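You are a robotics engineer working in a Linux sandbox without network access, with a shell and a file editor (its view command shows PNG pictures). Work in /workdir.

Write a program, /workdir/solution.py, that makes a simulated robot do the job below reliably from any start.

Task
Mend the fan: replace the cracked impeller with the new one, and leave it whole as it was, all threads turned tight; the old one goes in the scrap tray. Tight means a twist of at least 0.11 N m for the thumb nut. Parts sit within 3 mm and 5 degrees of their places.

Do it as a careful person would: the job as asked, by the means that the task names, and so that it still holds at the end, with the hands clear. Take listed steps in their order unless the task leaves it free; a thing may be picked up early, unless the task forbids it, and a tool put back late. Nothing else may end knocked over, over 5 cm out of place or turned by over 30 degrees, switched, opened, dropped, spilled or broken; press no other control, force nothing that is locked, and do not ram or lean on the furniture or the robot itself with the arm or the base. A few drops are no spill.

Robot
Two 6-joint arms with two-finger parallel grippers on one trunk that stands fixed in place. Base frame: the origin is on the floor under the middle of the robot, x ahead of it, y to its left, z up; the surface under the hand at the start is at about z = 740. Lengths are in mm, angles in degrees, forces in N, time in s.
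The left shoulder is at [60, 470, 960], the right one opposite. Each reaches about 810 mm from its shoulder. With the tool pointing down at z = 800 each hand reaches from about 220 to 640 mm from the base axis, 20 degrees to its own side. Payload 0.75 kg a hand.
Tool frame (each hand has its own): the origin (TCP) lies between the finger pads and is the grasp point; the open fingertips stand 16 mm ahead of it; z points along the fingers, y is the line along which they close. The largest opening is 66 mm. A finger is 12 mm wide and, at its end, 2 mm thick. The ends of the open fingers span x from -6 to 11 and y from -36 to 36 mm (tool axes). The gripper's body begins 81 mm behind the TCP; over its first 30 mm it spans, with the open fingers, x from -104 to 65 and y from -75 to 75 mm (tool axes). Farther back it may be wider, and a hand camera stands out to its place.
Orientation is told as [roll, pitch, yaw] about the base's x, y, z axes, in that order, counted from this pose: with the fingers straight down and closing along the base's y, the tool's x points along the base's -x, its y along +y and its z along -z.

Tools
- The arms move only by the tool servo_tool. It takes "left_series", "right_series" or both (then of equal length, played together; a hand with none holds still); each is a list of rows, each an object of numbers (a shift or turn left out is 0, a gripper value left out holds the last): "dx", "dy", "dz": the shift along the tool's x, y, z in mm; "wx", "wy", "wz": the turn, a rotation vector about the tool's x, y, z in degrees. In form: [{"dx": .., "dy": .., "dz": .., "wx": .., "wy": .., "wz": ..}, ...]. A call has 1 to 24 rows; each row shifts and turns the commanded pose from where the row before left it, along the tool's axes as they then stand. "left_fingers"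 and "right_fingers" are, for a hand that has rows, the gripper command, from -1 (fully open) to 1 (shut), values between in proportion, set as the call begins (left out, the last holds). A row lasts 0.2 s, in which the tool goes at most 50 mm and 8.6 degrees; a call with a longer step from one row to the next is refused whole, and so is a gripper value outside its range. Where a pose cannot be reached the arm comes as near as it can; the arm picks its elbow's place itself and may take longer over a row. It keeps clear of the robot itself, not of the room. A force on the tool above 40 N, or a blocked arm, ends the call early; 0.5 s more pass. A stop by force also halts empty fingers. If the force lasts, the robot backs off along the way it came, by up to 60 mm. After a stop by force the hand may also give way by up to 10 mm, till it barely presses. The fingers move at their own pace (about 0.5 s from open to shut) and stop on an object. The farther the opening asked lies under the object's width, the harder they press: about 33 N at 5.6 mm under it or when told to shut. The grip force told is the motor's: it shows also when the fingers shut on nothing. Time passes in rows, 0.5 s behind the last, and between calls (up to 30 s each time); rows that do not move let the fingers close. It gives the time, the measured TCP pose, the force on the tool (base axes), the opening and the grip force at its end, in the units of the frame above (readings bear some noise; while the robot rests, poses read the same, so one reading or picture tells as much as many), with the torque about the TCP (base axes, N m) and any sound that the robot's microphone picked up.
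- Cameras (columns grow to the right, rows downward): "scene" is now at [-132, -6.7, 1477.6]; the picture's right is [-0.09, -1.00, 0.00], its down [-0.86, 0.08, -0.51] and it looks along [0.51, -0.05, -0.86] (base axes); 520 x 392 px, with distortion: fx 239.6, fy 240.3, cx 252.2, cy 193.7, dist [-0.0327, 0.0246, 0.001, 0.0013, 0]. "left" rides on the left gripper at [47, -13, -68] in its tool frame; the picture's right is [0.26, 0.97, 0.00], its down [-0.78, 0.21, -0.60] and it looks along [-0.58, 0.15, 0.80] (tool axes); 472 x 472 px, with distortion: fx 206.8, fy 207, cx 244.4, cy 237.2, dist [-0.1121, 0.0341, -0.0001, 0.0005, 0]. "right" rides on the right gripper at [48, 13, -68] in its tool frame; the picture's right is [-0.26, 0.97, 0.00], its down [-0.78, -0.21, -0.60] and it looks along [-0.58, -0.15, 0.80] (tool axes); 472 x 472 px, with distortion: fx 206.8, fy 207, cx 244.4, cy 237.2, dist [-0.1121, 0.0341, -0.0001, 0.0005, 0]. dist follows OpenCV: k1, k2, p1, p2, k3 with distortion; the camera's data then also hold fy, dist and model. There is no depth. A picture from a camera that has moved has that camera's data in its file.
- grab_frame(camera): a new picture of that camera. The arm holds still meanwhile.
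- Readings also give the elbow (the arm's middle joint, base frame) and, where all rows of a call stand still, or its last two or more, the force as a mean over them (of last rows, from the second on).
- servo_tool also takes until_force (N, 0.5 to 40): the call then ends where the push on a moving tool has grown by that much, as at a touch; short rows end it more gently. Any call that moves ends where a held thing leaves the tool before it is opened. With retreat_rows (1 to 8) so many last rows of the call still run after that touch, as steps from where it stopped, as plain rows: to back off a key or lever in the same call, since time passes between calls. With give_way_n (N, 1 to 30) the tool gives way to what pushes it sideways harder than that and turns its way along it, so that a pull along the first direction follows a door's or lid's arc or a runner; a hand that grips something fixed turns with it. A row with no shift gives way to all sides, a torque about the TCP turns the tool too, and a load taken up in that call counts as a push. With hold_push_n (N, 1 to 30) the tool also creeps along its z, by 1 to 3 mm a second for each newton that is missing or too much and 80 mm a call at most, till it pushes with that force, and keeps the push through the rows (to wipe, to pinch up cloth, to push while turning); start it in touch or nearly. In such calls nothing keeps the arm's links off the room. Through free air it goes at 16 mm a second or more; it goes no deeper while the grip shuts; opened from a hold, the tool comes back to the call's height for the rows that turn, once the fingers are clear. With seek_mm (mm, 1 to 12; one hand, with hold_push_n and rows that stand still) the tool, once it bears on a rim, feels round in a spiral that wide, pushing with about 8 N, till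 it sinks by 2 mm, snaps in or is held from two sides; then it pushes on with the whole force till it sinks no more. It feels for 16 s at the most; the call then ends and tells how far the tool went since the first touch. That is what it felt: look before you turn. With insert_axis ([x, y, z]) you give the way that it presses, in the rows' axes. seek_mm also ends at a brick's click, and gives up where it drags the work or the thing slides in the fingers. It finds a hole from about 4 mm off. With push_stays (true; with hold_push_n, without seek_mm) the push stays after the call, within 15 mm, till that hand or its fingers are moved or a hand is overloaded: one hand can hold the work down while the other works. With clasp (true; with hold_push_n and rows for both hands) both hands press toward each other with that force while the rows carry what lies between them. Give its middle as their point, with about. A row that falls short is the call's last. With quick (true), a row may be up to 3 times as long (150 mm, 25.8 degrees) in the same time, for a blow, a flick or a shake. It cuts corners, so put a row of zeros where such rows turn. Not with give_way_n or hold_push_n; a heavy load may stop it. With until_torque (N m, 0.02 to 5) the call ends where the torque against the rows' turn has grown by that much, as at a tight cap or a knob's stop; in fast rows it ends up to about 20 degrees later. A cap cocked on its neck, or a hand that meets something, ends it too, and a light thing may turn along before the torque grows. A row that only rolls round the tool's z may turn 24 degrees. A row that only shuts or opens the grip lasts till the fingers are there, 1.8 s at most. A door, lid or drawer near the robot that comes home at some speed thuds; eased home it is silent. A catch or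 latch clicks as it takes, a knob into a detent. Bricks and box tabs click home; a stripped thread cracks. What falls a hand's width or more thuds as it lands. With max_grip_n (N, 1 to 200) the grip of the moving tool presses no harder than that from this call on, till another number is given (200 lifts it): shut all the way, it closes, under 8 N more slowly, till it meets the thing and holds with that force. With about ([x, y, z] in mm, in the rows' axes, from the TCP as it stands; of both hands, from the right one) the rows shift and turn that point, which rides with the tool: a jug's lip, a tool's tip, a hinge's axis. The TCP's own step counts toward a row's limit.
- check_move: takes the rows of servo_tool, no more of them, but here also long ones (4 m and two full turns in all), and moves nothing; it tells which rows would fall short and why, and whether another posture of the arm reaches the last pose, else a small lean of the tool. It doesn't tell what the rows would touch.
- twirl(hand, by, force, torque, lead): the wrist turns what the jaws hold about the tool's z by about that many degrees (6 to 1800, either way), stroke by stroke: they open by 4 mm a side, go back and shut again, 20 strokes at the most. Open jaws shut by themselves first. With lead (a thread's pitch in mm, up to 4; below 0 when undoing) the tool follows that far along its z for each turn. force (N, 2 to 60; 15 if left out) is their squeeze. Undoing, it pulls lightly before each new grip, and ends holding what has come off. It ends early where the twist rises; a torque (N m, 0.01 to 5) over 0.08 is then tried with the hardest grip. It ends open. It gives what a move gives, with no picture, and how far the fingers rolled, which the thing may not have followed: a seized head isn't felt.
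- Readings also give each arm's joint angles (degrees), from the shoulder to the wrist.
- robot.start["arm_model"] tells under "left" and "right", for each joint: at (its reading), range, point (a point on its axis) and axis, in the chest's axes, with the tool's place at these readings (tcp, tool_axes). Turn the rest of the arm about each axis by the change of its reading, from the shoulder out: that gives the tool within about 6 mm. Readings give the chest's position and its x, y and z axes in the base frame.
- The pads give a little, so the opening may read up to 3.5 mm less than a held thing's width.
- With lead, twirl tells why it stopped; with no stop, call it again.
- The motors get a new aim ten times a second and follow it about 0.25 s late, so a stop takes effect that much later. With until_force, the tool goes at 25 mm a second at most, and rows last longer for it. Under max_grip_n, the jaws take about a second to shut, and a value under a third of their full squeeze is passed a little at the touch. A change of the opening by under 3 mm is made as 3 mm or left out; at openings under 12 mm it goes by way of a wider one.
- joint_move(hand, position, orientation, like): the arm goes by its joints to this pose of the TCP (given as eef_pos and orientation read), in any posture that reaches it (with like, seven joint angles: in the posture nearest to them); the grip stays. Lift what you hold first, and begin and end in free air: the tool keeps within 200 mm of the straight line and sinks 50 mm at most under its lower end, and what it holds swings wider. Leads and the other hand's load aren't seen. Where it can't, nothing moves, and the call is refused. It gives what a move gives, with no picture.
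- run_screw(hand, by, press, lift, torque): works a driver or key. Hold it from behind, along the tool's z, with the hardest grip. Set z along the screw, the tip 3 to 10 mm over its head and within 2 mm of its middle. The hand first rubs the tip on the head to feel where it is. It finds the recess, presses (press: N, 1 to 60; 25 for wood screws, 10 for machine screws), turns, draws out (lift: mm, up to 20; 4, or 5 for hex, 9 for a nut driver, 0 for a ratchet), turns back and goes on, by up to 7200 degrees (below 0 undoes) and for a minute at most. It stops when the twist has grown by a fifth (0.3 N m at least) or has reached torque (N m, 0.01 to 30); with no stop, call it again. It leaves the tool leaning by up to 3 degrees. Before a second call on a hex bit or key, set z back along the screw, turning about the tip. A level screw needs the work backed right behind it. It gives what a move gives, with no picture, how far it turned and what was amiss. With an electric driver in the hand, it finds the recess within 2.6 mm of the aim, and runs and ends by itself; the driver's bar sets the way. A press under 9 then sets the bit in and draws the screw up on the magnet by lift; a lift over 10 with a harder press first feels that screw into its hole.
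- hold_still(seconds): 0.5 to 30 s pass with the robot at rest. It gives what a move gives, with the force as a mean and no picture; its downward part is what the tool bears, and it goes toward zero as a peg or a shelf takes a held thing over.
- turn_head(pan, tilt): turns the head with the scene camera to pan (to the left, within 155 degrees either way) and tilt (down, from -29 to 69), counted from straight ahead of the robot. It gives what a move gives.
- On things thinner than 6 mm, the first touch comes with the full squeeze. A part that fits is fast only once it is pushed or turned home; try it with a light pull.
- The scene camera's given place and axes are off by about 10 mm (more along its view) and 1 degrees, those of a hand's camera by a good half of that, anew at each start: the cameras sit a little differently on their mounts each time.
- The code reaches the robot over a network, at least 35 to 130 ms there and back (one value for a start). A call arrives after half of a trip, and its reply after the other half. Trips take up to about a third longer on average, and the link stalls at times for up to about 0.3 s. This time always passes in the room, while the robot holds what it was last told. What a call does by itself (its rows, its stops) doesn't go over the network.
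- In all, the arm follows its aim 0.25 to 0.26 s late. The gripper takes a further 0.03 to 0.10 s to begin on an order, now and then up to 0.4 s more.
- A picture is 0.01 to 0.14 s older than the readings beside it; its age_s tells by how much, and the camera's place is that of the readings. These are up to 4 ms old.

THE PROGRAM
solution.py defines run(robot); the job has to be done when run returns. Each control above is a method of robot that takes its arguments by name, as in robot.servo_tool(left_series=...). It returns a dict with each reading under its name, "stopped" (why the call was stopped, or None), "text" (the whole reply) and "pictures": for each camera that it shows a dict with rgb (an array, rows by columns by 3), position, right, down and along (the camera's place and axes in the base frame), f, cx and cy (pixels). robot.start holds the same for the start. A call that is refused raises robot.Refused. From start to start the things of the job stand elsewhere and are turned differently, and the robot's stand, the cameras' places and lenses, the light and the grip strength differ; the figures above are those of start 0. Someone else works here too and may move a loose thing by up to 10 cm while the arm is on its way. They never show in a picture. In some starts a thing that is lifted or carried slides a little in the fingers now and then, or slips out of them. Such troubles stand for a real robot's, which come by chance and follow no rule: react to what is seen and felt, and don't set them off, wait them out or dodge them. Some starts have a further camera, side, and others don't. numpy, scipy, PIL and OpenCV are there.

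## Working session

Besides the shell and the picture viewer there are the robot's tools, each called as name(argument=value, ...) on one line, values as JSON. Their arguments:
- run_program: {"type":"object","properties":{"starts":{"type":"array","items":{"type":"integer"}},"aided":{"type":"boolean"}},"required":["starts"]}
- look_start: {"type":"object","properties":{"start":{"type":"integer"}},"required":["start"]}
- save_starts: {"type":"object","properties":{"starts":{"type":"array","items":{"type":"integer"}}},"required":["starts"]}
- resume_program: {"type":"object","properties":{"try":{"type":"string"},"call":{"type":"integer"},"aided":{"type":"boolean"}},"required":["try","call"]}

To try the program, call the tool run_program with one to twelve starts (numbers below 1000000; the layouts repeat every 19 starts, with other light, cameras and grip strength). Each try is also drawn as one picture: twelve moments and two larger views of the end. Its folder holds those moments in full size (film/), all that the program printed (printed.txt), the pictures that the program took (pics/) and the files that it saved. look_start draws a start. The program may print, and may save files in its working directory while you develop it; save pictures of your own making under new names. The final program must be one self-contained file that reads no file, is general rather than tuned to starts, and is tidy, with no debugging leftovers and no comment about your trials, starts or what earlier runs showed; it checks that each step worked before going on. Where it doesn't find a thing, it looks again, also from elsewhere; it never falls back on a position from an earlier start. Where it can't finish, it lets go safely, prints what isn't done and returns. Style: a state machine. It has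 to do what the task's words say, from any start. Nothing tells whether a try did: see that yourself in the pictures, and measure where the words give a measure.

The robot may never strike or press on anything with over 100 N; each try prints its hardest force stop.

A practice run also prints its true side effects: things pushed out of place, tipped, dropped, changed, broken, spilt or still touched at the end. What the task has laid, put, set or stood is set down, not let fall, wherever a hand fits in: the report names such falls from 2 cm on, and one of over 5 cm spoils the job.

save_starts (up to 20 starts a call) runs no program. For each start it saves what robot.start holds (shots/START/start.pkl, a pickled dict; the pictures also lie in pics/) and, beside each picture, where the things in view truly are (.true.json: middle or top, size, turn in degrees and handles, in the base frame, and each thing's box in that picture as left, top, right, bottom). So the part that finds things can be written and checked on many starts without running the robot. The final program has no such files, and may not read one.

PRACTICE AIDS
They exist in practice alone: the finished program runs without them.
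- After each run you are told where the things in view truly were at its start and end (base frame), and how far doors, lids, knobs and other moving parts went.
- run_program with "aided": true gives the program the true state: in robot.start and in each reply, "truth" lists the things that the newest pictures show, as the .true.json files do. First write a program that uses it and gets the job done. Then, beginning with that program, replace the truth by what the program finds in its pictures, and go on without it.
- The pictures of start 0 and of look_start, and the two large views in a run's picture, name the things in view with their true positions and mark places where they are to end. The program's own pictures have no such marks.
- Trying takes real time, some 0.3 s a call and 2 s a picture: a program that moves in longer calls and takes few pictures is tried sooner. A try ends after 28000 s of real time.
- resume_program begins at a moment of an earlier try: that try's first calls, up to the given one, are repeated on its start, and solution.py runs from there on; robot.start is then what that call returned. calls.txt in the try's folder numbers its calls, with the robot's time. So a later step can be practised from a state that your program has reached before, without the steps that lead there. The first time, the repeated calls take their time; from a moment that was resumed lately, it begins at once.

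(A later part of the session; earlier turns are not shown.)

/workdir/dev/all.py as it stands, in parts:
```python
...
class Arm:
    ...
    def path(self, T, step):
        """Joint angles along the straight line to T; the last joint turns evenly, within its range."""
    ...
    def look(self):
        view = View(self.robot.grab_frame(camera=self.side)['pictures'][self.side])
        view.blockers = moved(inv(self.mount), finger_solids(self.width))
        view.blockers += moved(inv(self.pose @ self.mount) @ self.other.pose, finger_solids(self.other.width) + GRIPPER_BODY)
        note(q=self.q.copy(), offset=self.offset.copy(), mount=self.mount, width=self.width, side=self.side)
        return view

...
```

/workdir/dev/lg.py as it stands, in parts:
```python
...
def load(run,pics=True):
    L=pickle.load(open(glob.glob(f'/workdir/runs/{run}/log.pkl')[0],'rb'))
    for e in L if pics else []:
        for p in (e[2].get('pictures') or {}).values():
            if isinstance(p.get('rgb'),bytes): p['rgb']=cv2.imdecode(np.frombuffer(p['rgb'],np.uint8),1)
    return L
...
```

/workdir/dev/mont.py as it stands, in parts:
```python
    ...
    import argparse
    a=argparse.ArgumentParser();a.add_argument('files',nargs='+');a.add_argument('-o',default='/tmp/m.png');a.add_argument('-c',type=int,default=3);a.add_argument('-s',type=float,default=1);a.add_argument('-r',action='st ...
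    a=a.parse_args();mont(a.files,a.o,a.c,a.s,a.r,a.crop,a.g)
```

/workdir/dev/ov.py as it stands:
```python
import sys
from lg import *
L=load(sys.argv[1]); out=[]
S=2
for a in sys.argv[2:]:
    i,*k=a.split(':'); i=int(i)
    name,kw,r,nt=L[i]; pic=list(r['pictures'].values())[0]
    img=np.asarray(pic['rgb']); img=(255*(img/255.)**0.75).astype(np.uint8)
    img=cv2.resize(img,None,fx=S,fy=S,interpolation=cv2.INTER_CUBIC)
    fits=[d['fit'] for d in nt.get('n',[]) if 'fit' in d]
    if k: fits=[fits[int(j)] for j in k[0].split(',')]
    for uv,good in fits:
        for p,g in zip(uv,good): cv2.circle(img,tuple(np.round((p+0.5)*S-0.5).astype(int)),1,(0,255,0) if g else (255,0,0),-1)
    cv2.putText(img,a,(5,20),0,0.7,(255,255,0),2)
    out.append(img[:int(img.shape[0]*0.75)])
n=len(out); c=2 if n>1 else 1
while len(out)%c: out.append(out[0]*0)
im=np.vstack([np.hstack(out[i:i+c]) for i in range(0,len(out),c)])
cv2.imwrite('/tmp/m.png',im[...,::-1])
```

```bash
cd /workdir/dev; python3 lg.py 026_start78 334 490 n nut housing | grep -v "play=\|^[0-9]* r[0-9]* F\[[^]]*\] w[0-9.]*  *thumb" | grep -i "locat\|stray\|choice\|glimpse\|short\|trouble\|landed\|dropped" | cut -c1-260; echo; python3 lg.py 026_start82 469 640 n nut housing new| grep -i "locat\|stray\|choice\|glimpse\|short\|trouble\|landed\|dropped\|spot" | cut -c1-260
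```

```text
334 r4 F[-1.5 -1.   0.9] w0.0 dropped=((thumb nut do_up_nut) 46.72 69.37 0.00) trouble=injected state=do_up_nut   using:405,-69,768,y-102,t0 b nut:388,-109,775,y85,t121
351 R share=0.98 obj=(407.3 -71.9 740.0 y77.3) located=(0.79 (383.5 -108.8 770.0 y-72.8) 56.19) stray=(thumb nut True 29.96 43.89 56.19 -72.93) using:405,-69,768,y-102,t0 b nut:388,-109,775,y85,t121
384 r6 F[-2.3 -0.9  2.4] w23.8 landed=1.57   using:405,-69,768,y-102,t0 b nut:517,-274,756,y49,t122
398 R share=0.98 obj=(408.0 -72.7 740.0 y77.4) located=(0.64 (452.2 -34.8 755.1 y126.0) 92.40) using:405,-69,768,y-102,t0 b nut:517,-274,755,y49,t122
408 R share=1.00 obj=(408.9 -72.2 740.0 y77.5) located=(0.55 (459.9 -56.4 754.4 y127.4) 93.66) using:405,-69,768,y-102,t0 b nut:517,-274,755,y49,t122
417 R share=0.97 obj=(408.1 -73.2 740.0 y77.3) located=(0.72 (424.2 -166.7 747.9 y41.9) 69.87) stray=(thumb nut True 7.92 94.94 69.87 -35.25) choice=(60.38 24.00 100.68 25 18 686) using:405,-69,768,y-102,t0 b nut:517,-274,755,y49,t122
422 R share=0.98 obj=(408.1 -72.7 740.0 y77.3) glimpse=(0.43 [0.9 0.4 0.1]) using:405,-69,768,y-102,t0 b nut:517,-274,755,y49,t122
424 R share=0.97 obj=(408.2 -72.6 740.0 y77.4) glimpse=(0.45 [-0.3  0.4 -1.1]) using:405,-69,768,y-102,t0 b nut:517,-274,755,y49,t122
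434 r6 F[-1.1 -1.1  3. ] w42.8 short=[1.3 1.1 4.1]   using:405,-69,768,y-102,t0 b nut:517,-274,755,y49,t122
475 r16 F[-7.4 -0.9  0.1] w15.6 resync=(right [-19.   69.6 -37.3 -18.  -35.9   8.4]) landed=40.36 trouble=the thumb nut did not come to stand where it should state=do_up_nut   using:372,-329,834,y-14,t22 b nut:517,-274,755,y49,t122
488 r15 F[ 3.6  1.4 -4.9] w15.6 resync=(right [-16.4  64.4 -25.9 -15.6 -33.6   4.9]) landed=39.68 trouble=the thumb nut did not come to stand where it should state=do_up_nut   using:367,-344,834,y-10,t23 b nut:517,-274,755,y49,t122

469 r4 F[-0.1  0.3  0.8] w0.0 dropped=((thumb nut do_up_nut) 48.61 68.08 0.00) trouble=injected state=do_up_nut   using:371,-80,768,y-119,t0 eller:371,-82,774,y-80,t0 b nut:404,-119,786,y32,t20
486 R share=0.97 obj=(375.4 -82.8 740.0 y58.7) located=(0.91 (408.8 -124.0 779.6 y-82.0) 20.42) stray=(thumb nut True 39.59 53.01 20.42 -38.07) using:371,-80,768,y-119,t0 eller:371,-82,774,y-80,t0 b nut:404,-119,786,y31,t20
489 R spot=(fan 0.63 (382.0 -75.0 740.0 y60.0)) share=0.97 obj=(374.9 -83.2 740.0 y59.0) using:371,-80,768,y-119,t0 eller:371,-82,774,y-80,t0 b nut:404,-119,786,y31,t20
513 r6 F[0.  0.6 3.4] w24.9 landed=9.05   using:371,-80,768,y-119,t0 eller:518,-187,765,y-100,t6 b nut:481,-171,748,y146,t4
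527 R share=0.99 obj=(374.8 -83.6 740.0 y59.0) located=(0.61 (367.3 -53.6 789.5 y34.9) 78.95) using:371,-80,768,y-119,t0 eller:518,-188,761,y-100,t12 b nut:479,-171,747,y146,t0
528 R spot=(thumb nut 0.00 (349.0 54.0 740.0 y0.0)) using:371,-80,768,y-119,t0 eller:518,-188,761,y-100,t12 b nut:479,-171,747,y146,t0
537 R share=1.00 obj=(374.4 -83.0 740.0 y58.9) located=(0.69 (362.6 -41.4 764.1 y20.6) 84.71) using:371,-80,768,y-119,t0 eller:518,-188,761,y-100,t12 b nut:479,-171,747,y146,t0
546 R share=0.95 obj=(375.2 -84.6 740.0 y59.2) located=(0.59 (348.8 -194.3 792.0 y81.8) 87.06) using:371,-80,768,y-119,t0 eller:518,-188,761,y-100,t12 b nut:479,-171,747,y146,t0
555 R share=1.00 obj=(375.1 -84.2 740.0 y59.1) located=(0.54 (448.5 -300.5 742.2 y54.2) 63.09) using:371,-80,768,y-119,t0 eller:518,-188,761,y-100,t12
564 R share=0.90 obj=(374.2 -81.7 740.0 y59.2) located=(0.60 (513.6 -164.2 767.4 y65.7) 80.88) using:371,-80,768,y-119,t0 eller:518,-188,761,y-100,t12 b nut:479,-171,747,y146,t0
568 S spot=(thumb nut 0.64 (604.0 -627.0 740.0 y0.0)) using:371,-80,768,y-119,t0 eller:518,-188,761,y-100,t12 b nut:479,-171,747,y146,t0
576 R share=0.00 obj=(378.0 -97.8 740.0 y57.8) located=(0.16 (602.6 -697.1 810.2 y76.0) 72.42) stray=(thumb nut False 0.00 592.14 0.00 277.98) trouble=the thumb nut is lost state=do_up_nut using:371,-80,768,y-119,t0 eller:518,-188,761,y-100,t12 b nut:479,-171,
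586 R share=1.00 obj=(373.7 -82.9 740.0 y58.8) located=(0.65 (413.4 -90.6 773.2 y72.3) 78.73) using:371,-80,768,y-119,t0 eller:518,-188,761,y-100,t12 b nut:479,-171,747,y146,t0
587 R spot=(thumb nut 0.00 (352.0 165.0 740.0 y0.0)) using:371,-80,768,y-119,t0 eller:518,-188,761,y-100,t12 b nut:479,-171,747,y146,t0
596 R share=1.00 obj=(373.4 -82.3 740.0 y58.9) located=(0.63 (345.2 -26.8 752.6 y9.6) 99.11) using:371,-80,768,y-119,t0 eller:518,-188,761,y-100,t12 b nut:479,-171,747,y146,t0
605 R share=0.99 obj=(374.2 -83.7 740.0 y59.2) located=(0.61 (326.3 -111.8 766.7 y119.8) 88.93) using:371,-80,768,y-119,t0 eller:518,-188,761,y-100,t12 b nut:479,-171,747,y146,t0
614 R share=1.00 obj=(373.7 -82.8 740.0 y59.4) located=(0.55 (421.1 -349.6 772.4 y38.4) 64.88) using:371,-80,768,y-119,t0 eller:518,-188,761,y-100,t12 b nut:479,-171,747,y146,t0
623 R share=0.92 obj=(373.3 -80.7 740.0 y59.5) located=(0.61 (528.3 -219.1 760.3 y109.7) 96.64) using:371,-80,768,y-119,t0 eller:518,-188,761,y-100,t12 b nut:479,-171,747,y146,t0
627 S spot=(thumb nut 0.63 (601.0 -624.0 740.0 y0.0)) using:371,-80,768,y-119,t0 eller:518,-188,761,y-100,t12 b nut:479,-171,747,y146,t0
635 R share=0.00 obj=(377.0 -97.1 740.0 y58.0) located=(0.21 (601.4 -697.2 808.2 y73.3) 64.37) stray=(thumb nut False 0.00 589.27 0.00 273.82) trouble=the thumb nut is lost state=do_up_nut using:371,-80,768,y-119,t0 eller:518,-188,761,y-100,t12 b nut:479,-171,
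```

```bash
cd /workdir/dev; python3 lg.py 026_start81 396 1790 n nut | grep -i "locat\|stray\|choice\|glimpse\|short\|trouble\|landed\|dropped\|insert\|height\|rise" | cut -c1-200 | awk 'NR<75'
```

```text
396 r4 F[-0.7 -2.   0.3] w0.0 dropped=((thumb nut do_up_nut) 1.83 67.27 0.00) trouble=injected state=do_up_nut   b nut:402,-100,771,y-45,t153
413 R share=1.00 obj=(409.9 -58.3 740.0 y-85.8) located=(0.66 (407.8 -99.4 765.4 y123.6) 23.46) b nut:402,-100,771,y-45,t153
423 R share=0.99 obj=(409.6 -58.4 740.0 y-85.9) located=(0.64 (407.4 -99.4 765.8 y116.6) 23.46) stray=(thumb nut False 0.00 2.97 0.00 -87.15) b nut:402,-100,771,y-45,t153
451 r6 F[-1.1  0.2  3.1] w24.6 landed=-0.32   b nut:544,-331,753,y-77,t152
465 R share=0.99 obj=(410.5 -58.3 740.0 y-85.9) located=(0.69 (454.8 -76.5 759.1 y-105.1) 74.60) 
475 R share=0.97 obj=(410.7 -58.3 740.0 y-85.7) located=(0.69 (452.1 -79.4 752.3 y-122.6) 77.63) b nut:544,-332,753,y-77,t152
483 R share=0.99 obj=(410.8 -58.7 740.0 y-85.8) located=(0.69 (403.6 43.3 743.2 y-62.1) 65.53) 
492 R share=0.94 obj=(410.7 -58.9 740.0 y-85.7) located=(0.55 (364.4 -272.7 748.3 y-60.8) 67.13) b nut:544,-332,753,y-77,t152
501 R share=0.94 obj=(410.6 -59.7 740.0 y-86.1) located=(0.82 (548.5 -334.7 747.0 y-85.9) 26.28) stray=(thumb nut True 6.99 307.64 26.28 -18.60) choice=(12.46 24.00 -82.31 25 18 360) b nut:544,-332,75
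506 R share=0.72 obj=(410.4 -59.7 740.0 y-85.8) glimpse=(0.62 [-0.1  1.2  0.4]) b nut:544,-332,753,y-77,t152
508 R share=0.64 obj=(410.2 -59.6 740.0 y-85.7) glimpse=(0.65 [-0.1 -0.2  0.4]) b nut:544,-332,753,y-77,t152
514 r6 F[2.1 1.9 0.6] w42.6 short=[2.2 0.9 1.5]   b nut:544,-332,753,y-77,t152
527 r6 F[-1.9 -0.8  1.6] w23.7 landed=2.10   b nut:511,-419,748,y-165,t177
539 R share=0.00 obj=(397.3 -48.5 740.0 y-85.7) located=(0.99 (513.2 -420.9 739.2 y-174.7) 1.88) stray=(thumb nut True -0.82 375.68 1.88 74.08) state=fit_new b nut:512,-418,747,y-165,t180
580 r6 F[0.5 1.9 0.7] w24.6 insert=((0.00 0.00) 44.87)   
598 R share=1.00 obj=(411.1 -59.0 740.0 y-86.0) height=(new impeller 0.71 [ 0.1  0.1 18.4]) state=do_up_nut 
655 r6 F[0.6 0.8 3.1] w23.0 insert=((0.00 0.00) 50.05)   b nut:407,-58,797,y32,t180
658 r6 F[ 3.6  3.9 -0.4] w23.0 rise=(6 3.98 -0.40)   b nut:407,-57,803,y94,t180
659 r6 F[ 3.2  5.9 -1. ] w23.0 rise=(9 4.67 -1.00)   b nut:408,-58,803,y94,t179
660 r6 F[ 1.3  0.6 -1.3] w23.0 rise=(12 8.57 -1.30)   b nut:408,-57,807,y94,t180
672 r6 F[0.  0.  1.8] w23.0 insert=((1.50 0.00) 56.22)   b nut:409,-58,803,y34,t180
675 r6 F[ 1.2  2.  -0.8] w23.0 rise=(6 6.40 -0.80)   b nut:413,-57,810,y94,t179
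676 r6 F[ 0.2 -0.6 -1. ] w23.0 rise=(9 5.77 -1.00)   b nut:411,-59,809,y94,t180
677 r6 F[ 2.8  2.7 -0.2] w23.0 rise=(12 8.55 -0.20)   b nut:412,-58,812,y94,t179
689 r6 F[-0.3 -1.2 -0.7] w23.0 insert=((0.75 1.30) 55.79)   b nut:408,-55,803,y34,t180
692 r6 F[-1.1 -0.8 -0.5] w23.0 rise=(6 2.78 -0.50)   b nut:407,-57,806,y94,t180
693 r6 F[-1.  -0.8 -1.9] w23.0 rise=(9 4.65 -1.90)   b nut:407,-58,808,y94,t180
694 r6 F[ 1.4  1.7 -1.3] w23.0 rise=(12 9.26 -1.30)   b nut:408,-56,812,y94,t180
704 r6 F[2.4 4.  3.9] w23.0 insert=((-0.75 1.30) 55.87)   b nut:406,-55,803,y34,t180
707 r6 F[ 1.5  2.  -1.1] w23.0 rise=(6 1.69 -1.10)   b nut:406,-58,805,y95,t179
708 r6 F[-1.2 -1.3 -1.4] w23.0 rise=(9 5.55 -1.40)   b nut:406,-58,808,y96,t179
709 r6 F[ 4.1  5.2 -1.2] w23.0 rise=(12 8.36 -1.20)   b nut:407,-58,811,y96,t179
731 r6 F[2.1 3.7 6.6] w23.0 resync=(right [-3.8  7.6 10.2 -1.3 -1.2  0.1]) insert=((-1.50 0.00) 49.47)   b nut:406,-58,797,y34,t180
734 r6 F[ 1.1  1.4 -0.2] w23.0 rise=(6 2.79 -0.20)   b nut:405,-58,800,y96,t179
735 r6 F[-0.8 -1.  -0.3] w23.0 rise=(9 5.08 -0.30)   b nut:405,-59,803,y96,t179
736 r6 F[ 1.6  1.3 -1.3] w23.0 rise=(12 7.97 -1.30)   b nut:403,-58,805,y96,t179
751 r6 F[-0.4 -1.5 -0.5] w23.0 insert=((-0.75 -1.30) 49.74)   b nut:406,-58,797,y36,t179
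754 r6 F[-0.9  0.3 -1.4] w22.7 rise=(6 2.99 -1.40)   b nut:405,-59,801,y98,t177
755 r6 F[ 1.4  1.4 -0.8] w22.7 rise=(9 6.26 -0.80)   b nut:405,-58,804,y99,t177
756 r6 F[ 1.6  1.4 -1.4] w22.7 rise=(12 9.85 -1.40)   b nut:404,-59,808,y98,t177
774 r6 F[ 0.3 -0.1  0.1] w22.7 insert=((0.75 -1.30) 55.37)   b nut:407,-59,803,y38,t179
777 r6 F[ 1.4  1.2 -0.4] w22.7 rise=(6 4.90 -0.40)   b nut:408,-60,809,y99,t177
778 r6 F[2.4 4.2 0.1] w22.7 rise=(9 8.99 0.10)   b nut:409,-59,812,y99,t177
779 r6 F[-0.9 -2.9 -1. ] w22.7 rise=(12 9.17 -1.00) trouble=the nut does not take the thread state=do_up_nut   b nut:408,-60,813,y99,t177
792 r6 F[-1.7 -1.   0.1] w22.7 landed=-0.90   b nut:549,-248,747,y74,t178
856 r6 F[2.2 1.5 1.4] w23.7 insert=((0.00 0.00) 50.83)   b nut:405,-57,797,y-109,t178
859 r6 F[ 3.2  3.5 -0.2] w23.7 rise=(6 6.89 -0.20)   b nut:406,-55,806,y-48,t178
860 r6 F[ 1.   2.6 -0.5] w23.7 rise=(9 9.88 -0.50)   b nut:406,-55,809,y-48,t178
861 r6 F[ 0.8  1.6 -0.5] w23.7 rise=(12 11.37 -0.50)   b nut:406,-55,810,y-48,t178
873 r6 F[-1.  -0.5  2.1] w23.7 insert=((1.50 0.00) 56.22)   b nut:407,-56,803,y-108,t178
876 r6 F[ 1.9  3.1 -0.7] w23.7 rise=(6 3.29 -0.70)   b nut:410,-60,806,y-48,t178
877 r6 F[ 3.9  6.  -0.8] w23.7 rise=(9 4.95 -0.80)   b nut:410,-61,808,y-48,t178
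878 r6 F[ 4.2  4.7 -0.4] w23.7 rise=(12 9.37 -0.40)   b nut:410,-59,813,y-47,t178
894 r6 F[-2.9 -2.4  1.2] w23.7 insert=((0.75 1.30) 55.27)   b nut:405,-56,802,y-108,t178
897 r6 F[1.5 1.9 0.2] w23.7 rise=(6 3.49 0.20)   b nut:408,-56,807,y-47,t178
898 r6 F[-0.3 -0.7 -1.5] w23.7 rise=(9 7.66 -1.50)   b nut:408,-57,811,y-47,t178
899 r6 F[ 3.7  4.9 -0.5] w23.7 rise=(12 8.54 -0.50)   b nut:407,-57,812,y-47,t178
918 r6 F[-2.3 -1.8 -0.1] w23.7 insert=((-0.75 1.30) 50.33)   b nut:406,-56,798,y-107,t179
921 r6 F[-0.5 -0.3 -1. ] w23.4 rise=(6 3.48 -1.00)   b nut:406,-57,801,y-42,t177
922 r6 F[3.3 3.  0.1] w23.4 rise=(9 6.76 0.10)   b nut:407,-57,805,y-42,t177
923 r6 F[-1.5  0.1 -1.4] w23.4 rise=(12 9.86 -1.40)   b nut:407,-57,808,y-42,t176
944 r6 F[1.1 1.  0.5] w23.4 insert=((-1.50 0.00) 49.91)   b nut:405,-56,798,y-103,t177
947 r6 F[-0.8 -0.1 -1. ] w23.0 rise=(6 3.87 -1.00)   b nut:405,-57,801,y-41,t177
948 r6 F[-0.9 -1.5 -0.8] w23.0 rise=(9 8.05 -0.80)   b nut:406,-57,806,y-41,t178
949 r6 F[-1.9 -1.4 -1. ] w23.0 rise=(12 8.03 -1.00)   b nut:405,-58,806,y-41,t178
963 r6 F[0.9 0.7 0.1] w23.0 insert=((-0.75 -1.30) 49.99)   b nut:405,-57,798,y-101,t177
966 r6 F[-2.6 -1.7 -1.6] w23.0 rise=(6 4.46 -1.60)   b nut:405,-57,803,y-41,t178
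967 r6 F[ 0.1  1.6 -0.5] w23.0 rise=(9 4.94 -0.50)   b nut:403,-58,804,y-41,t178
968 r6 F[ 3.1  3.5 -1.2] w23.0 rise=(12 8.94 -1.20)   b nut:403,-56,808,y-41,t178
986 r6 F[-0.2  0.   0.5] w23.0 insert=((0.75 -1.30) 55.51)   b nut:408,-56,803,y-101,t177
989 r6 F[ 0.9  1.9 -0.4] w23.0 rise=(6 5.99 -0.40)   b nut:410,-56,809,y-40,t177
990 r6 F[-1.6 -2.7 -1.4] w23.0 rise=(9 7.95 -1.40)   b nut:409,-57,811,y-40,t177
991 r6 F[-1.4 -0.5 -1.8] w23.0 rise=(12 9.03 -1.80) trouble=the nut does not take the thread state=do_up_nut   b nut:408,-59,812,y-40,t177
1007 r6 F[-3.4  0.   3.8] w23.0 landed=-0.62   b nut:540,-226,748,y-63,t177
```

```bash
cd /workdir/dev; python3 - <<'EOF'
from lg import *
ims=[]
for run,calls in (('026_start78',(351,417,422,424)),('026_start81',(413,501,506,539)),('026_start82',(486,560,562,564))):
    L=load(run)
    for c in calls:
        while L[c][0]!='grab_frame': c-=1
        img=np.asarray(list(L[c][2]['pictures'].values())[0]['rgb']); img=(255*(img/255.)**0.7).astype(np.uint8)
        img=cv2.resize(img[10:300,90:400],None,fx=1.5,fy=1.5,interpolation=cv2.INTER_CUBIC); cv2.putText(img,run[-2:]+':'+str(c),(5,20),0,0.7,(255,255,0),2); ims.append(img)
cv2.imwrite('/tmp/m.png',np.vstack([np.hstack(ims[i:i+4]) for i in range(0,12,4)])[...,::-1])
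EOF
```

```text
(no output)
```

View /tmp/m.png

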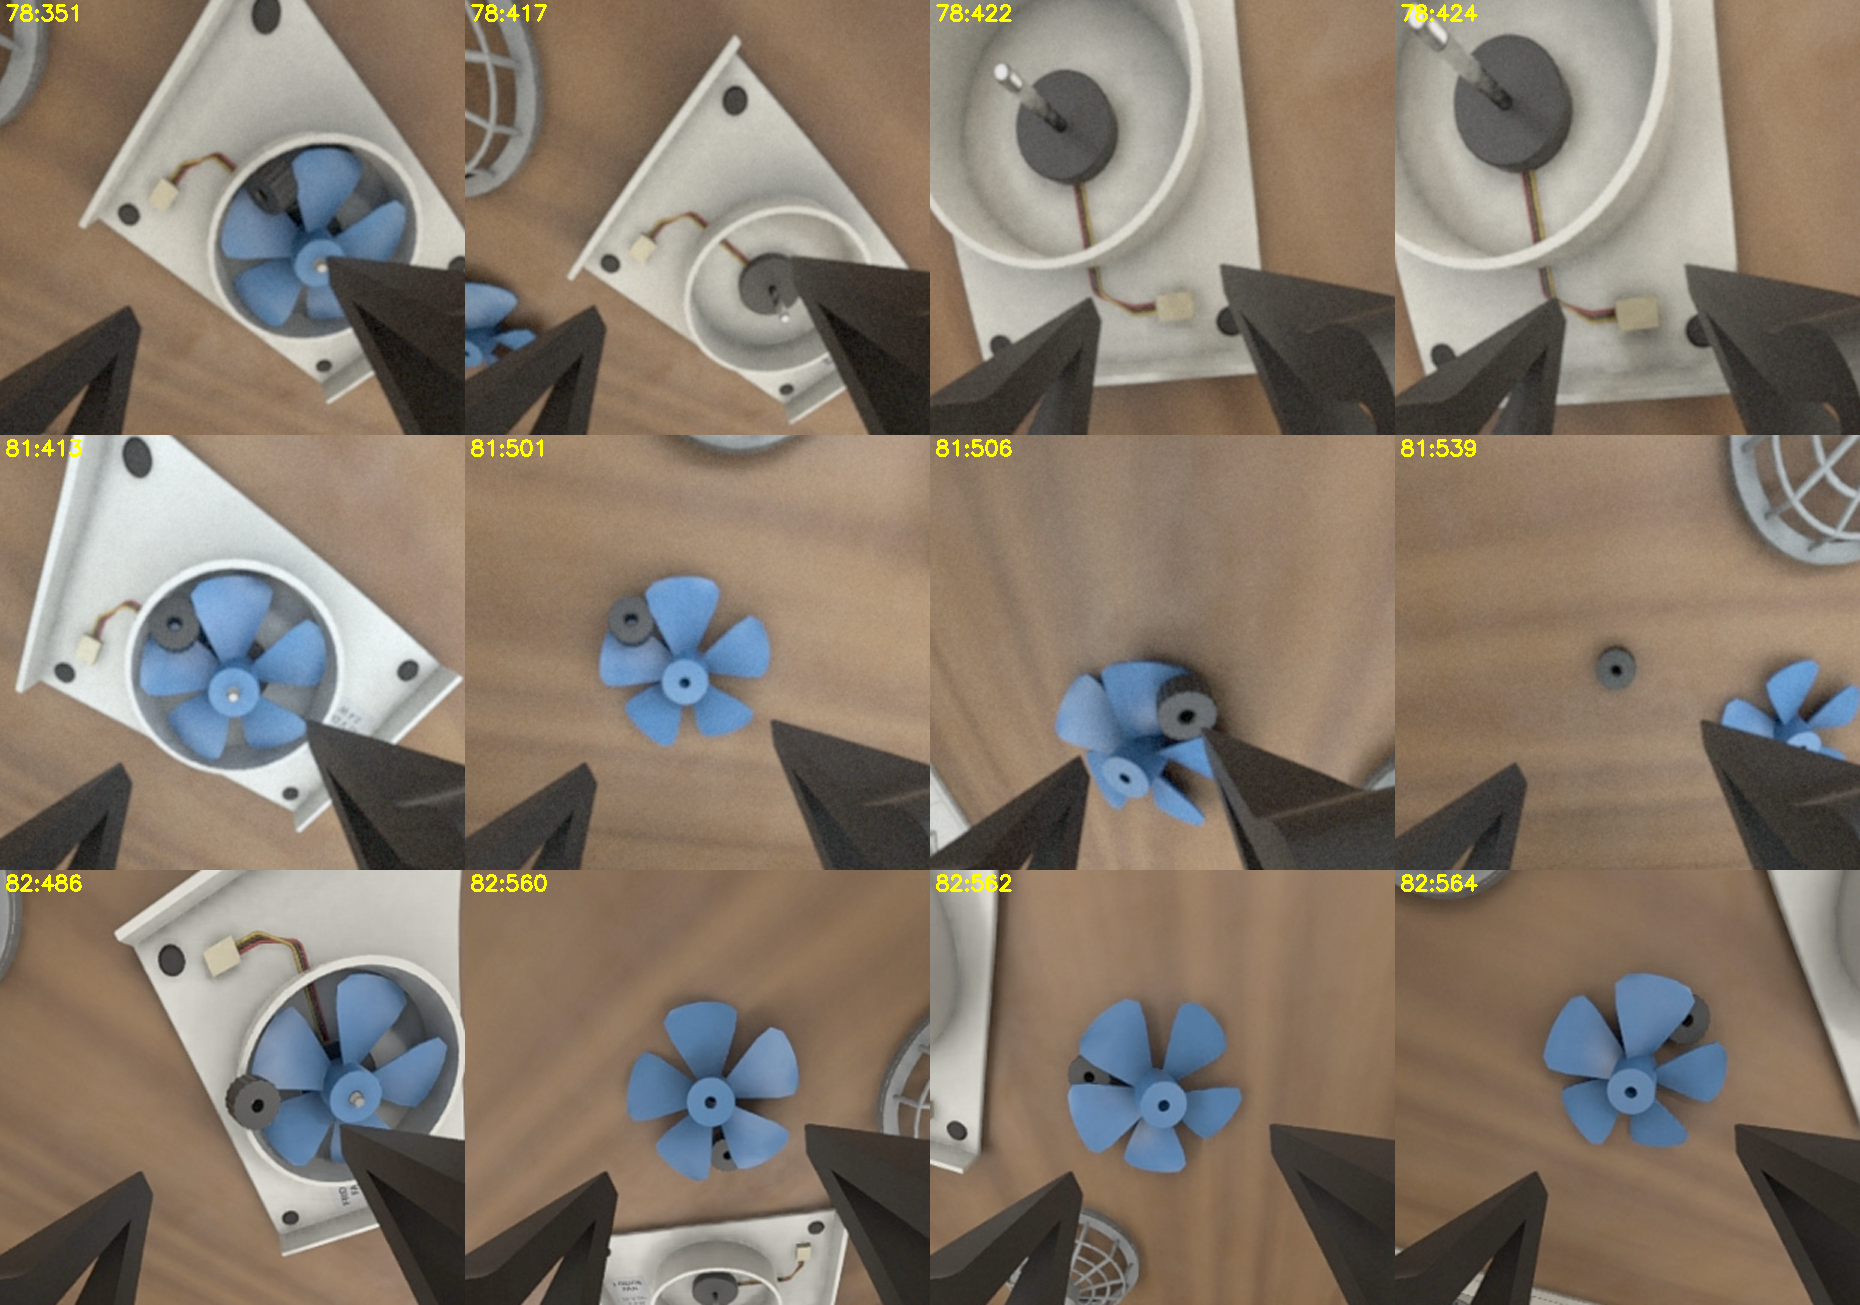

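```bash
cd /workdir/dev; python3 sm.py 026 | cut -c1-900; python3 - <<'EOF'
from lg import *
import os
# jumps of things while not held
for d in sorted(glob.glob('/workdir/runs/02[456]_start*')):
    L=load(os.path.basename(d),False); last={}; out=[]; state=''
    for i,e in enumerate(L):
        for n in e[3].get('n',[]): state=n.get('state',state)
        if e[0]!='grab_frame': continue
        for t in e[2].get('truth',[]):
            if 'centre' not in t: continue
            c=np.array(t['centre']); nm=t['name']
            if nm in last and nm in('fan housing','scrap tray','leaflet') and norm(c-last[nm][1])>12 and state not in('bring_fan_in','put_fan_back'): out.append(f"{nm}:{last[nm][0]}-{i}:{state}:{(c-last[nm][1])}")
            last[nm]=(i,c)
    if out: print(d[-11:],out)
EOF
```

```text
026_start71 |look_arou@0 |bring_fan@7 |pull_guar@41 pull17 [78:pop] pull3 |undo_nut@97 r2.3 |scrap_old@206 |fit_new@254 ins44.6 dn18.0 |do_up_nut@347 !!392:injected |do_up_nut@392 ins55.0 r0.4 tw0.15 tw0.29 |fit_guard@585 !!606:injected |fit_guard@606 !!647:the fan is not where it was |fit_guard@647 !!684:the fan is not where it was |fit_guard@684 pull2 ins34.2 p10N/33.9 p19N/33.7 [791:snap] p25N/33.0 |put_fan_b@795 !!817:injected |put_fan_b@817 |stand_cle@867 LOW 647:fan0.54 647:fan0.54 684:fan0.54 684:fan0.56 722:fan0.61 734:g0.55
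026_start72 |look_arou@0 |bring_fan@7 !!70:injected |bring_fan@70 |pull_guar@117 pull23 [159:pop] pull3 |undo_nut@177 r0.0 r3.1 !!278:injected |undo_nut@278 |scrap_old@340 |fit_new@384 ins45.7 dn18.5 |do_up_nut@439 ins55.9 r0.3 tw0.17 tw0.24 |fit_guard@569 !!592:injected |fit_guard@592 ins34.3 p14N/33.9 p18N/33.8 [682:snap] p25N/32.3 |put_fan_b@688 |stand_cle@728 LOW 338:fan0.00
026_start73 |look_arou@0 |bring_fan@7 !!60:injected |bring_fan@60 |pull_guar@69 pull14 [110:pop] pull2 !!115:injected |pull_guar@115 |undo_nut@170 r0.5 r4.9 |scrap_old@280 |fit_new@330 ins44.3 dn19.1 |do_up_nut@382 ins56.8 r0.6 tw0.16 tw0.23 |fit_guard@518 !!541:injected |fit_guard@541 ins34.4 p14N/34.0 p19N/34.0 [628:snap] p26N/33.2 |put_fan_b@632 |stand_cle@674 LOW 168:fan0.00 170:fan0.00 611:slid[-0.4 -0.2 -4.9 -0.2 -0.5  0.3]
026_start74 |look_arou@0 |bring_fan@7 !!26:injected |bring_fan@26 |pull_guar@110 pull19 [151:pop] pull4 !!156:injected |pull_guar@156 |undo_nut@220 r0.9 r6.7 |scrap_old@336 !!359:the fingers landed on something at the cracked imp |scrap_old@359 |fit_new@402 ins45.6 dn18.8 |do_up_nut@457 STOP504l !!504:stopped in row 4 (left hand): the force on the too |do_up_nut@504 ins55.7 r-0.2 tw0.15 tw0.18 tw0.25 |fit_guard@670 ins34.1 p13N/33.3 p18N/33.1 [714:snap] p26N/31.7 |put_fan_b@719 |stand_cle@760 LOW 218:fan0.00
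026_start75 |look_arou@0 |bring_fan@7 |pull_guar@86 pull16 [128:pop] STOP128l !!134:injected |pull_guar@134 |undo_nut@196 r3.7 !!290:injected |undo_nut@290 !!337:stopped in row 7 (right hand): the held thing left |undo_nut@337 r6.1 |scrap_old@398 |fit_new@453 ins45.3 dn19.2 |do_up_nut@501 ins55.4 r0.4 tw0.17 tw0.19 tw0.24 |fit_guard@646 !!668:injected |fit_guard@668 ins34.6 p12N/34.5 p19N/34.1 p25N/34.1 [762:snap] p32N/33.5 |put_fan_b@766 |stand_cle@798 LOW 194:fan0.00 720:fan0.00
026_start76 |look_arou@0 |bring_fan@7 |pull_guar@45 pull18 [85:pop] pull4 |undo_nut@104 r3.6 |scrap_old@206 !!232:injected |scrap_old@232 !!284:row 1 steps farther than a row can; nothing moved |scrap_old@284 |fit_new@337 !!356:injected |fit_new@356 ins44.4 dn18.9 |do_up_nut@460 ins55.6 r0.1 tw0.11 tw0.20 tw0.17 tw0.22 |fit_guard@618 ins35.1 p11N/34.3 [651:snap] p21N/33.9 |put_fan_b@655 !!675:injected |put_fan_b@675 |stand_cle@725 LOW 294:fan0.00 296:fan0.00 408:fan0.00 410:fan0.00 633:gua0.60
026_start77 |look_arou@0 |bring_fan@7 |pull_guar@47 pull12 [88:pop] pull4 |undo_nut@106 r0.3 r3.2 |scrap_old@207 !!237:injected |scrap_old@237 |fit_new@331 ins43.9 dn18.4 |do_up_nut@390 ins55.7 r0.2 tw0.21 |fit_guard@526 !!541:the guard is not where it was |fit_guard@541 !!555:the guard is not where it was |fit_guard@555 !!570:the guard is not where it was |fit_guard@570 !!592:injected |fit_guard@592 ins34.1 p10N/32.8 p19N/32.4 [689:snap] p24N/31.1 |put_fan_b@696 !!718:injected |put_fan_b@718 |stand_cle@725 LOW 90:g0.54 541:gua0.53 541:gua0.53 555:gua0.56 555:gua0.54 570:gua0.55 570:gua0.55 586:gua0.59 652:fan0.00 664:gua0.58 671:fan0.00
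026_start78 |look_arou@0 |bring_fan@7 |pull_guar@9 pull15 [46:pop] pull19 |undo_nut@65 r2.9 |scrap_old@171 !!194:injected |scrap_old@194 |fit_new@247 ins44.1 dn18.3 |do_up_nut@299 !!334:injected |do_up_nut@334 !!475:the thumb nut did not come to stand where it shoul |do_up_nut@475 !!488:the thumb nut did not come to stand where it shoul |do_up_nut@488 !!499:the thumb nut did not come to stand where it shoul |do_up_nut@499 !!510:the thumb nut did not come to stand where it shoul |do_up_nut@510 !!524:the thumb nut did not come to stand where it shoul |do_up_nut@524 !!535:the thumb nut did not come to stand where it shoul |do_up_nut@535 !!546:the thumb nut did not come to stand where it shoul LOW 438:sync 439:sync 440:sync 441:sync 442:sync 443:sync 444:sync 445:sync 446:sync 447:sync 448:sync 449:sync 450:sync 451:sync 452:sync 453:sync 454:sync 455:sync 456:sync 457:sync 458:sync 459:sync
026_start79 |look_arou@0 |bring_fan@7 |pull_guar@85 pull19 [121:pop] STOP121l !!127:injected |pull_guar@127 |undo_nut@188 r1.1 r3.4 |scrap_old@304 !!344:injected |scrap_old@344 !!419:the cracked impeller is not where it was |scrap_old@419 |fit_new@472 ins44.5 dn18.9 |do_up_nut@523 ins56.4 r0.8 tw0.10 tw0.15 tw0.21 |fit_guard@677 ins35.4 p10N/34.9 p21N/34.3 [725:snap] p28N/33.2 |put_fan_b@729 !!759:injected |put_fan_b@759 !!763:stopped in row 4 (left hand): the arm was blocked |put_fan_b@763 |stand_cle@824 LOW 150:fan0.59 152:fan0.51 186:fan0.00 188:fan0.00 409:fan0.00 419:cra0.14 419:cra0.37 693:gua0.61
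026_start80 |look_arou@0 |bring_fan@6 |pull_guar@52 pull14 [93:pop] pull2 !!98:injected |pull_guar@98 |undo_nut@156 r4.0 |scrap_old@258 |fit_new@315 !!339:injected |fit_new@339 ins47.6 dn17.9 |do_up_nut@451 ins56.6 r0.9 tw0.21 |fit_guard@589 !!612:injected |fit_guard@612 ins34.3 p14N/33.7 p20N/33.1 [700:snap] p28N/32.3 |put_fan_b@705 |stand_cle@749 LOW 154:fan0.00
026_start81 |look_arou@0 |bring_fan@6 |pull_guar@51 pull17 [89:pop] STOP89l |undo_nut@107 r2.0 |scrap_old@216 !!246:injected |scrap_old@246 |fit_new@300 ins42.7 dn18.7 |do_up_nut@355 !!396:injected |do_up_nut@396 |fit_new@539 ins44.9 dn18.2 |do_up_nut@598 ins50.0 r4.0 ins56.2 r6.4 ins55.8 r2.8 ins55.9 r1.7 ins49.5 r2.8 ins49.7 r3.0 ins55.4 r4.9 !!779:the nut does not take the thread |do_up_nut@779 ins50.8 r6.9 ins56.2 r3.3 ins55.3 r3.5 ins50.3 r3.5 ins49.9 r3.9 ins50.0 r4.5 ins55.5 r6.0 !!991:the nut does not take the thread |do_up_nut@991 ins50.3 r1.0 !!1260:the nut does not get tight |do_up_nut@1260 !!1470:the nut does not get tight |do_up_nut@1470 !!1653:the fingers did not get hold of the thumb nut |do_up_nut@1653 !!1685:the thumb nut does not sit on the shaft as it shou |do_up_nut@1685 !!1771:the fingers did not get hold of the thumb nut LOW 490:fan0.00 497:fan0.61 535:fan0.56 537:f
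026_start82 |look_arou@0 |bring_fan@6 !!26:injected |bring_fan@26 |pull_guar@86 pull13 [121:pop] pull3 !!126:injected |pull_guar@126 |undo_nut@185 r0.2 r4.2 |scrap_old@295 |fit_new@344 ins44.5 dn18.5 |do_up_nut@394 !!419:the thumb nut is not where it was |do_up_nut@419 !!469:injected |do_up_nut@469 !!576:the thumb nut is lost |do_up_nut@576 !!635:the thumb nut is lost |do_up_nut@635 !!693:the thumb nut is lost |do_up_nut@693 !!752:the thumb nut is lost |do_up_nut@752 !!810:the thumb nut is lost |do_up_nut@810 !!869:the thumb nut is lost LOW 419:thu0.00 419:thu0.06 553:fan0.00 574:fan0.00 576:fan0.00 612:fan0.00 633:fan0.00 635:fan0.00 670:fan0.00 691:fan0.00 693:fan0.00 729:fan0.00 750:fan0.00 752:fan0.00 787:fan0.00 808:fan0.00 810:fan0.00 846:fan0.00 867:fan0.00 869:fan0.00
024_start39 ['fan housing:20-52:pull_guard:[-48. -27.   0.]', 'fan housing:511-537:stand_clear:[46. 38.  0.]']
024_start66 ['fan housing:59-83:pull_guard:[-56. -97.   0.]', 'fan housing:559-589:stand_clear:[57. 95.  0.]']
024_start73 ['fan housing:80-109:pull_guard:[ -30. -147.    0.]', 'fan housing:567-596:stand_clear:[ 33. 146.   0.]']
024_start76 ['fan housing:19-48:pull_guard:[-54.  80.   0.]', 'fan housing:507-528:stand_clear:[ 57. -78.   0.]']
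024_start79 ['fan housing:60-86:pull_guard:[ -53. -100.    0.]', 'fan housing:741-764:stand_clear:[52. 99.  0.]']
025_start80 ['fan housing:19-42:pull_guard:[-83.  32.   0.]']
025_start81 ['fan housing:23-52:pull_guard:[-33. -76.   0.]']
025_start82 ['fan housing:20-45:pull_guard:[-64. -90.   0.]']
025_start84 ['fan housing:19-48:pull_guard:[-25.  43.   0.]']
025_start85 ['fan housing:55-79:pull_guard:[ -57. -103.    0.]']
025_start86 ['fan housing:23-53:pull_guard:[-84.  37.   0.]']
025_start87 ['fan housing:20-42:pull_guard:[-16.  21.   0.]']
025_start88 ['fan housing:21-45:pull_guard:[  4. 109.   0.]']
025_start89 ['fan housing:20-40:pull_guard:[ -50. -126.    0.]', 'fan housing:411-416:fit_new:[ 12. -53.   0.]']
025_start90 ['fan housing:19-40:pull_guard:[-61. 259.   0.]']
026_start71 ['fan housing:21-41:pull_guard:[-62. 259.   0.]', 'fan housing:845-867:stand_clear:[ 28. -74.   0.]']
026_start72 ['fan housing:95-117:pull_guard:[  31. -366.    0.]', 'fan housing:705-728:stand_clear:[ 26. 130.   0.]']
026_start73 ['fan housing:55-69:pull_guard:[ -33. -140.    0.]', 'fan housing:649-674:stand_clear:[ 44. 145.   0.]']
026_start74 ['fan housing:87-110:pull_guard:[-151.  407.    0.]']
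026_start75 ['fan housing:61-86:pull_guard:[   6. -164.    0.]', 'fan housing:783-798:stand_clear:[ -7. 155.   0.]']
026_start76 ['fan housing:23-45:pull_guard:[-54.  80.   0.]', 'fan housing:705-725:stand_clear:[19. 91.  0.]']
026_start77 ['fan housing:25-47:pull_guard:[-50. -26.   0.]', 'fan housing:711-725:stand_clear:[49. 42.  0.]']
026_start79 ['fan housing:56-85:pull_guard:[ -54. -100.    0.]', 'fan housing:796-824:stand_clear:[ 19. -71.   0.]']
026_start80 ['fan housing:20-52:pull_guard:[-83.  32.   0.]', 'fan housing:721-749:stand_clear:[ 87. -17.   0.]']
026_start81 ['fan housing:22-51:pull_guard:[-32. -76.   0.]']
026_start82 ['fan housing:59-86:pull_guard:[ -32. -520.    0.]']
```

```bash
cd /workdir/dev; python3 lg.py 026_start77 526 592 x guard | grep " R " | cut -c1-220; cat sh.py; python3 sh.py 026; python3 ov.py 026_start77 541:0 555:0 586:0 664:0
```

```text
533 R spot=(guard 0.78 (412.0 -423.0 740.0 y0.0)) share=0.87 x=[-0.   0.1  0.1  0.3 -0.1 -0.   0.4 -0.4  0.2] obj=(412.4 -423.4 740.0 y-122.9) guard:419,-424,768,y-123,t0
536 R share=0.77 x=[-0.   0.   0.   0.1 -0.   0.   0.3  0.1  0.1] obj=(412.7 -423.3 740.0 y-122.8) guard:419,-424,768,y-123,t0
541 R share=0.53 x=[ 0.   0.1 -0.   0.  -0.   0.   0.2 -0.1 -0. ] obj=(412.9 -423.4 740.0 y-122.8) share=0.53 x=[ 0.   0.1  0.  -0.  -0.   0.  -0.3 -0.3 -0.3] obj=(412.4 -423.6 740.0 y-123.1) trouble=the guard is not whe
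547 R spot=(guard 0.78 (412.0 -423.0 740.0 y0.0)) share=0.88 x=[-0.   0.   0.   0.3 -0.1 -0.   0.7  1.2 -0.1] obj=(412.7 -421.8 740.0 y-122.9) guard:419,-424,768,y-123,t0
550 R share=0.81 x=[ 0.1 -0.  -0.   0.1  0.  -0.2 -0.  -0.1 -0.2] obj=(412.6 -421.8 740.0 y-123.1) guard:419,-424,768,y-123,t0
555 R share=0.56 x=[ 0.1  0.1 -0.1  0.  -0.  -0.   0.3 -0.1  0.1] obj=(413.0 -422.0 740.0 y-122.9) share=0.54 x=[ 0.   0.   0.  -0.   0.   0.  -0.3 -0.8  0.2] obj=(412.3 -422.7 740.0 y-122.9) trouble=the guard is not whe
561 R spot=(guard 0.78 (412.0 -420.0 740.0 y0.0)) share=0.88 x=[ 0.   0.   0.  -0.   0.1  0.  -0.4 -1.4  0.3] obj=(411.6 -421.4 740.0 y-122.8) guard:419,-424,768,y-123,t0
564 R share=0.85 x=[ 0.1 -0.1  0.1  0.  -0.  -0.   0.2 -0.1 -0. ] obj=(411.7 -421.6 740.0 y-122.8) guard:419,-424,768,y-123,t0
570 R share=0.55 x=[ 0.   0.1 -0.1  0.   0.   0.1  0.3 -0.  -0.1] obj=(412.0 -421.6 740.0 y-123.0) share=0.55 x=[ 0.   0.1 -0.  -0.1  0.   0.  -0.  -0.7  0. ] obj=(411.7 -422.2 740.0 y-122.8) trouble=the guard is not whe
576 R spot=(guard 0.78 (409.0 -420.0 740.0 y0.0)) share=0.86 x=[ 0.  -0.  -0.  -0.   0.   0.   2.9 -1.   0.2] obj=(411.9 -421.0 740.0 y-122.7) guard:419,-424,768,y-123,t0
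579 R share=0.83 x=[ 0.   0.  -0.   0.1  0.1 -0.2 -0.1 -0.1 -0.1] obj=(411.8 -421.0 740.0 y-122.8) guard:419,-424,768,y-123,t0
586 R share=0.59 x=[ 0.   0.1 -0.1  0.1  0.   0.2  0.3 -0.  -0.1] obj=(412.0 -421.1 740.0 y-123.0) guard:419,-424,768,y-123,t0
from lg import *
import os,collections
D=collections.defaultdict(list)
for d in sorted(sum([glob.glob(f'/workdir/runs/{r}_start*') for r in sys.argv[1:]],[])):
    if d.endswith('020_start32'): continue
    L=load(os.path.basename(d)); st=None; offs={}
    for i,(name,kw,r,nt) in enumerate(L):
        for n in nt.get('n',[]):
            if 'state' in n: st=n['state']
            if 'share' in n and 'name' in n: D[(st,n['name'],kw.get('camera'))].append(n['share'])
            if 'gauge' in n: D[(st,'gauge',kw.get('camera'))].append(n['gauge'][0])
            if 'height' in n: D[(st,'h '+n['height'][0],kw.get('camera'))].append(n['height'][1])
            if 'offset' in n: offs[n['side']]=n['offset']
    print(os.path.basename(d),offs.get('left'),offs.get('right'))
np.set_printoptions(precision=2)
for k,v in D.items(): print(k,len(v),np.percentile(v,[0,2,10,50,90]))
026_start71 [ 0.5  0.3  0.8 -2.  -2.5  0.4] [-2.1  0.5 -0.9  4.2  0.7  1.8]
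026_start72 [-0.5 -0.   0.2 -1.3  0.1  0.6] [ 0.7  1.2 -1.8 -2.7  0.9  1.9]
026_start73 [ 0.8  0.5 -0.5 -2.5 -2.6 -4.5] [-1.6  0.1 -0.5  3.7 -0.7  1.7]
026_start74 [ 0.2 -0.  -0.  -0.2 -0.6 -0.8] [-1.  -0.1  0.1  1.   1.7 -0.1]
026_start75 [-0.   0.2 -0.1 -1.5  2.1 -1.1] [ 0.8 -0.5  1.1 -0.1 -1.5 -1.8]
026_start76 [ 0.7  0.2 -0.  -2.9  0.8 -1.1] [-0.3  0.5 -1.   1.4  1.2 -2.9]
026_start77 [ 1.2  0.1 -0.  -1.7 -1.3  0.3] [-1.9 -0.1 -0.1  4.4  2.2 -1.1]
026_start78 [ 0.   0.4 -0.3  1.2 -1.5 -0. ] [-1.1 -0.5  0.9  2.1 -1.1  1. ]
026_start79 [ 0.3  0.1 -0.2 -0.9  1.4  2.3] [-0.8  0.2 -0.4  1.2  2.9 -5. ]
026_start80 [ 0.2 -0.3  0.1  1.4 -2.3  3.7] [-1.2 -0.3  0.2  2.5 -0.9  0.5]
026_start81 [ 0.5  0.2 -0.5 -1.  -0.3 -3.1] [-0.6 -1.2  2.2  1.3 -2.1 -2.5]
026_start82 [ 0.2  0.3 -0.5  0.1 -1.2  3. ] [-0.3  0.1  0.2  1.   0.4 -4.3]
('bring_fan_in', 'fan', 'right') 35 [0.79 0.81 0.84 0.91 0.96]
('pull_guard', 'fan', 'left') 12 [0.75 0.77 0.86 0.93 0.96]
('pull_guard', 'fan', 'right') 96 [0.   0.   0.63 0.87 0.98]
('pull_guard', 'gauge', 'right') 12 [0.54 0.54 0.56 0.64 0.67]
('undo_nut', 'fan', 'left') 14 [0.99 0.99 1.   1.   1.  ]
('undo_nut', 'fan', 'right') 137 [0.   0.89 0.95 0.98 1.  ]
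('undo_nut', 'h thumb nut', 'right') 100 [0.74 0.75 0.78 0.82 0.88]
('undo_nut', 'gauge', 'right') 12 [0.82 0.83 0.85 0.91 0.95]
('scrap_old', 'fan', 'left') 86 [0.   0.   0.77 0.98 1.  ]
('scrap_old', 'gauge', 'left') 12 [0.71 0.73 0.78 0.86 0.91]
('fit_new', 'new impeller', 'right') 48 [0.71 0.86 0.92 0.98 1.  ]
('fit_new', 'gauge', 'right') 26 [0.71 0.72 0.77 0.82 0.88]
('fit_new', 'fan', 'right') 55 [0.   0.05 0.71 1.   1.  ]
('fit_new', 'h new impeller', 'right') 13 [0.65 0.65 0.67 0.71 0.74]
('do_up_nut', 'fan', 'left') 21 [0.99 1.   1.   1.   1.  ]
('do_up_nut', 'thumb nut', 'right') 54 [0.   0.1  0.86 0.95 0.98]
('do_up_nut', 'fan', 'right') 338 [0.   0.   0.8  0.99 1.  ]
('do_up_nut', 'gauge', 'right') 42 [0.6  0.6  0.68 0.83 0.98]
('do_up_nut', 'h thumb nut', 'right') 111 [0.38 0.5  0.6  0.8  0.91]
('fit_guard', 'guard', 'right') 57 [0.53 0.53 0.58 0.85 0.93]
('fit_guard', 'fan', 'right') 77 [0.   0.   0.65 0.86 1.  ]
('fit_guard', 'fan', 'left') 3 [0.75 0.75 0.76 0.83 0.87]
('fit_guard', 'gauge', 'right') 19 [0.55 0.56 0.57 0.63 0.68]
('put_fan_back', 'fan', 'right') 37 [0.83 0.85 0.87 0.94 0.96]
('bring_fan_in', 'fan', 'left') 33 [0.7  0.72 0.74 0.92 0.94]
('bring_fan_in', 'new impeller', 'right') 15 [0.92 0.93 0.95 1.   1.  ]
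('put_fan_back', 'fan', 'left') 20 [0.72 0.73 0.76 0.88 0.94]
('scrap_old', 'cracked impeller', 'left') 12 [0.14 0.19 0.43 0.99 1.  ]
```

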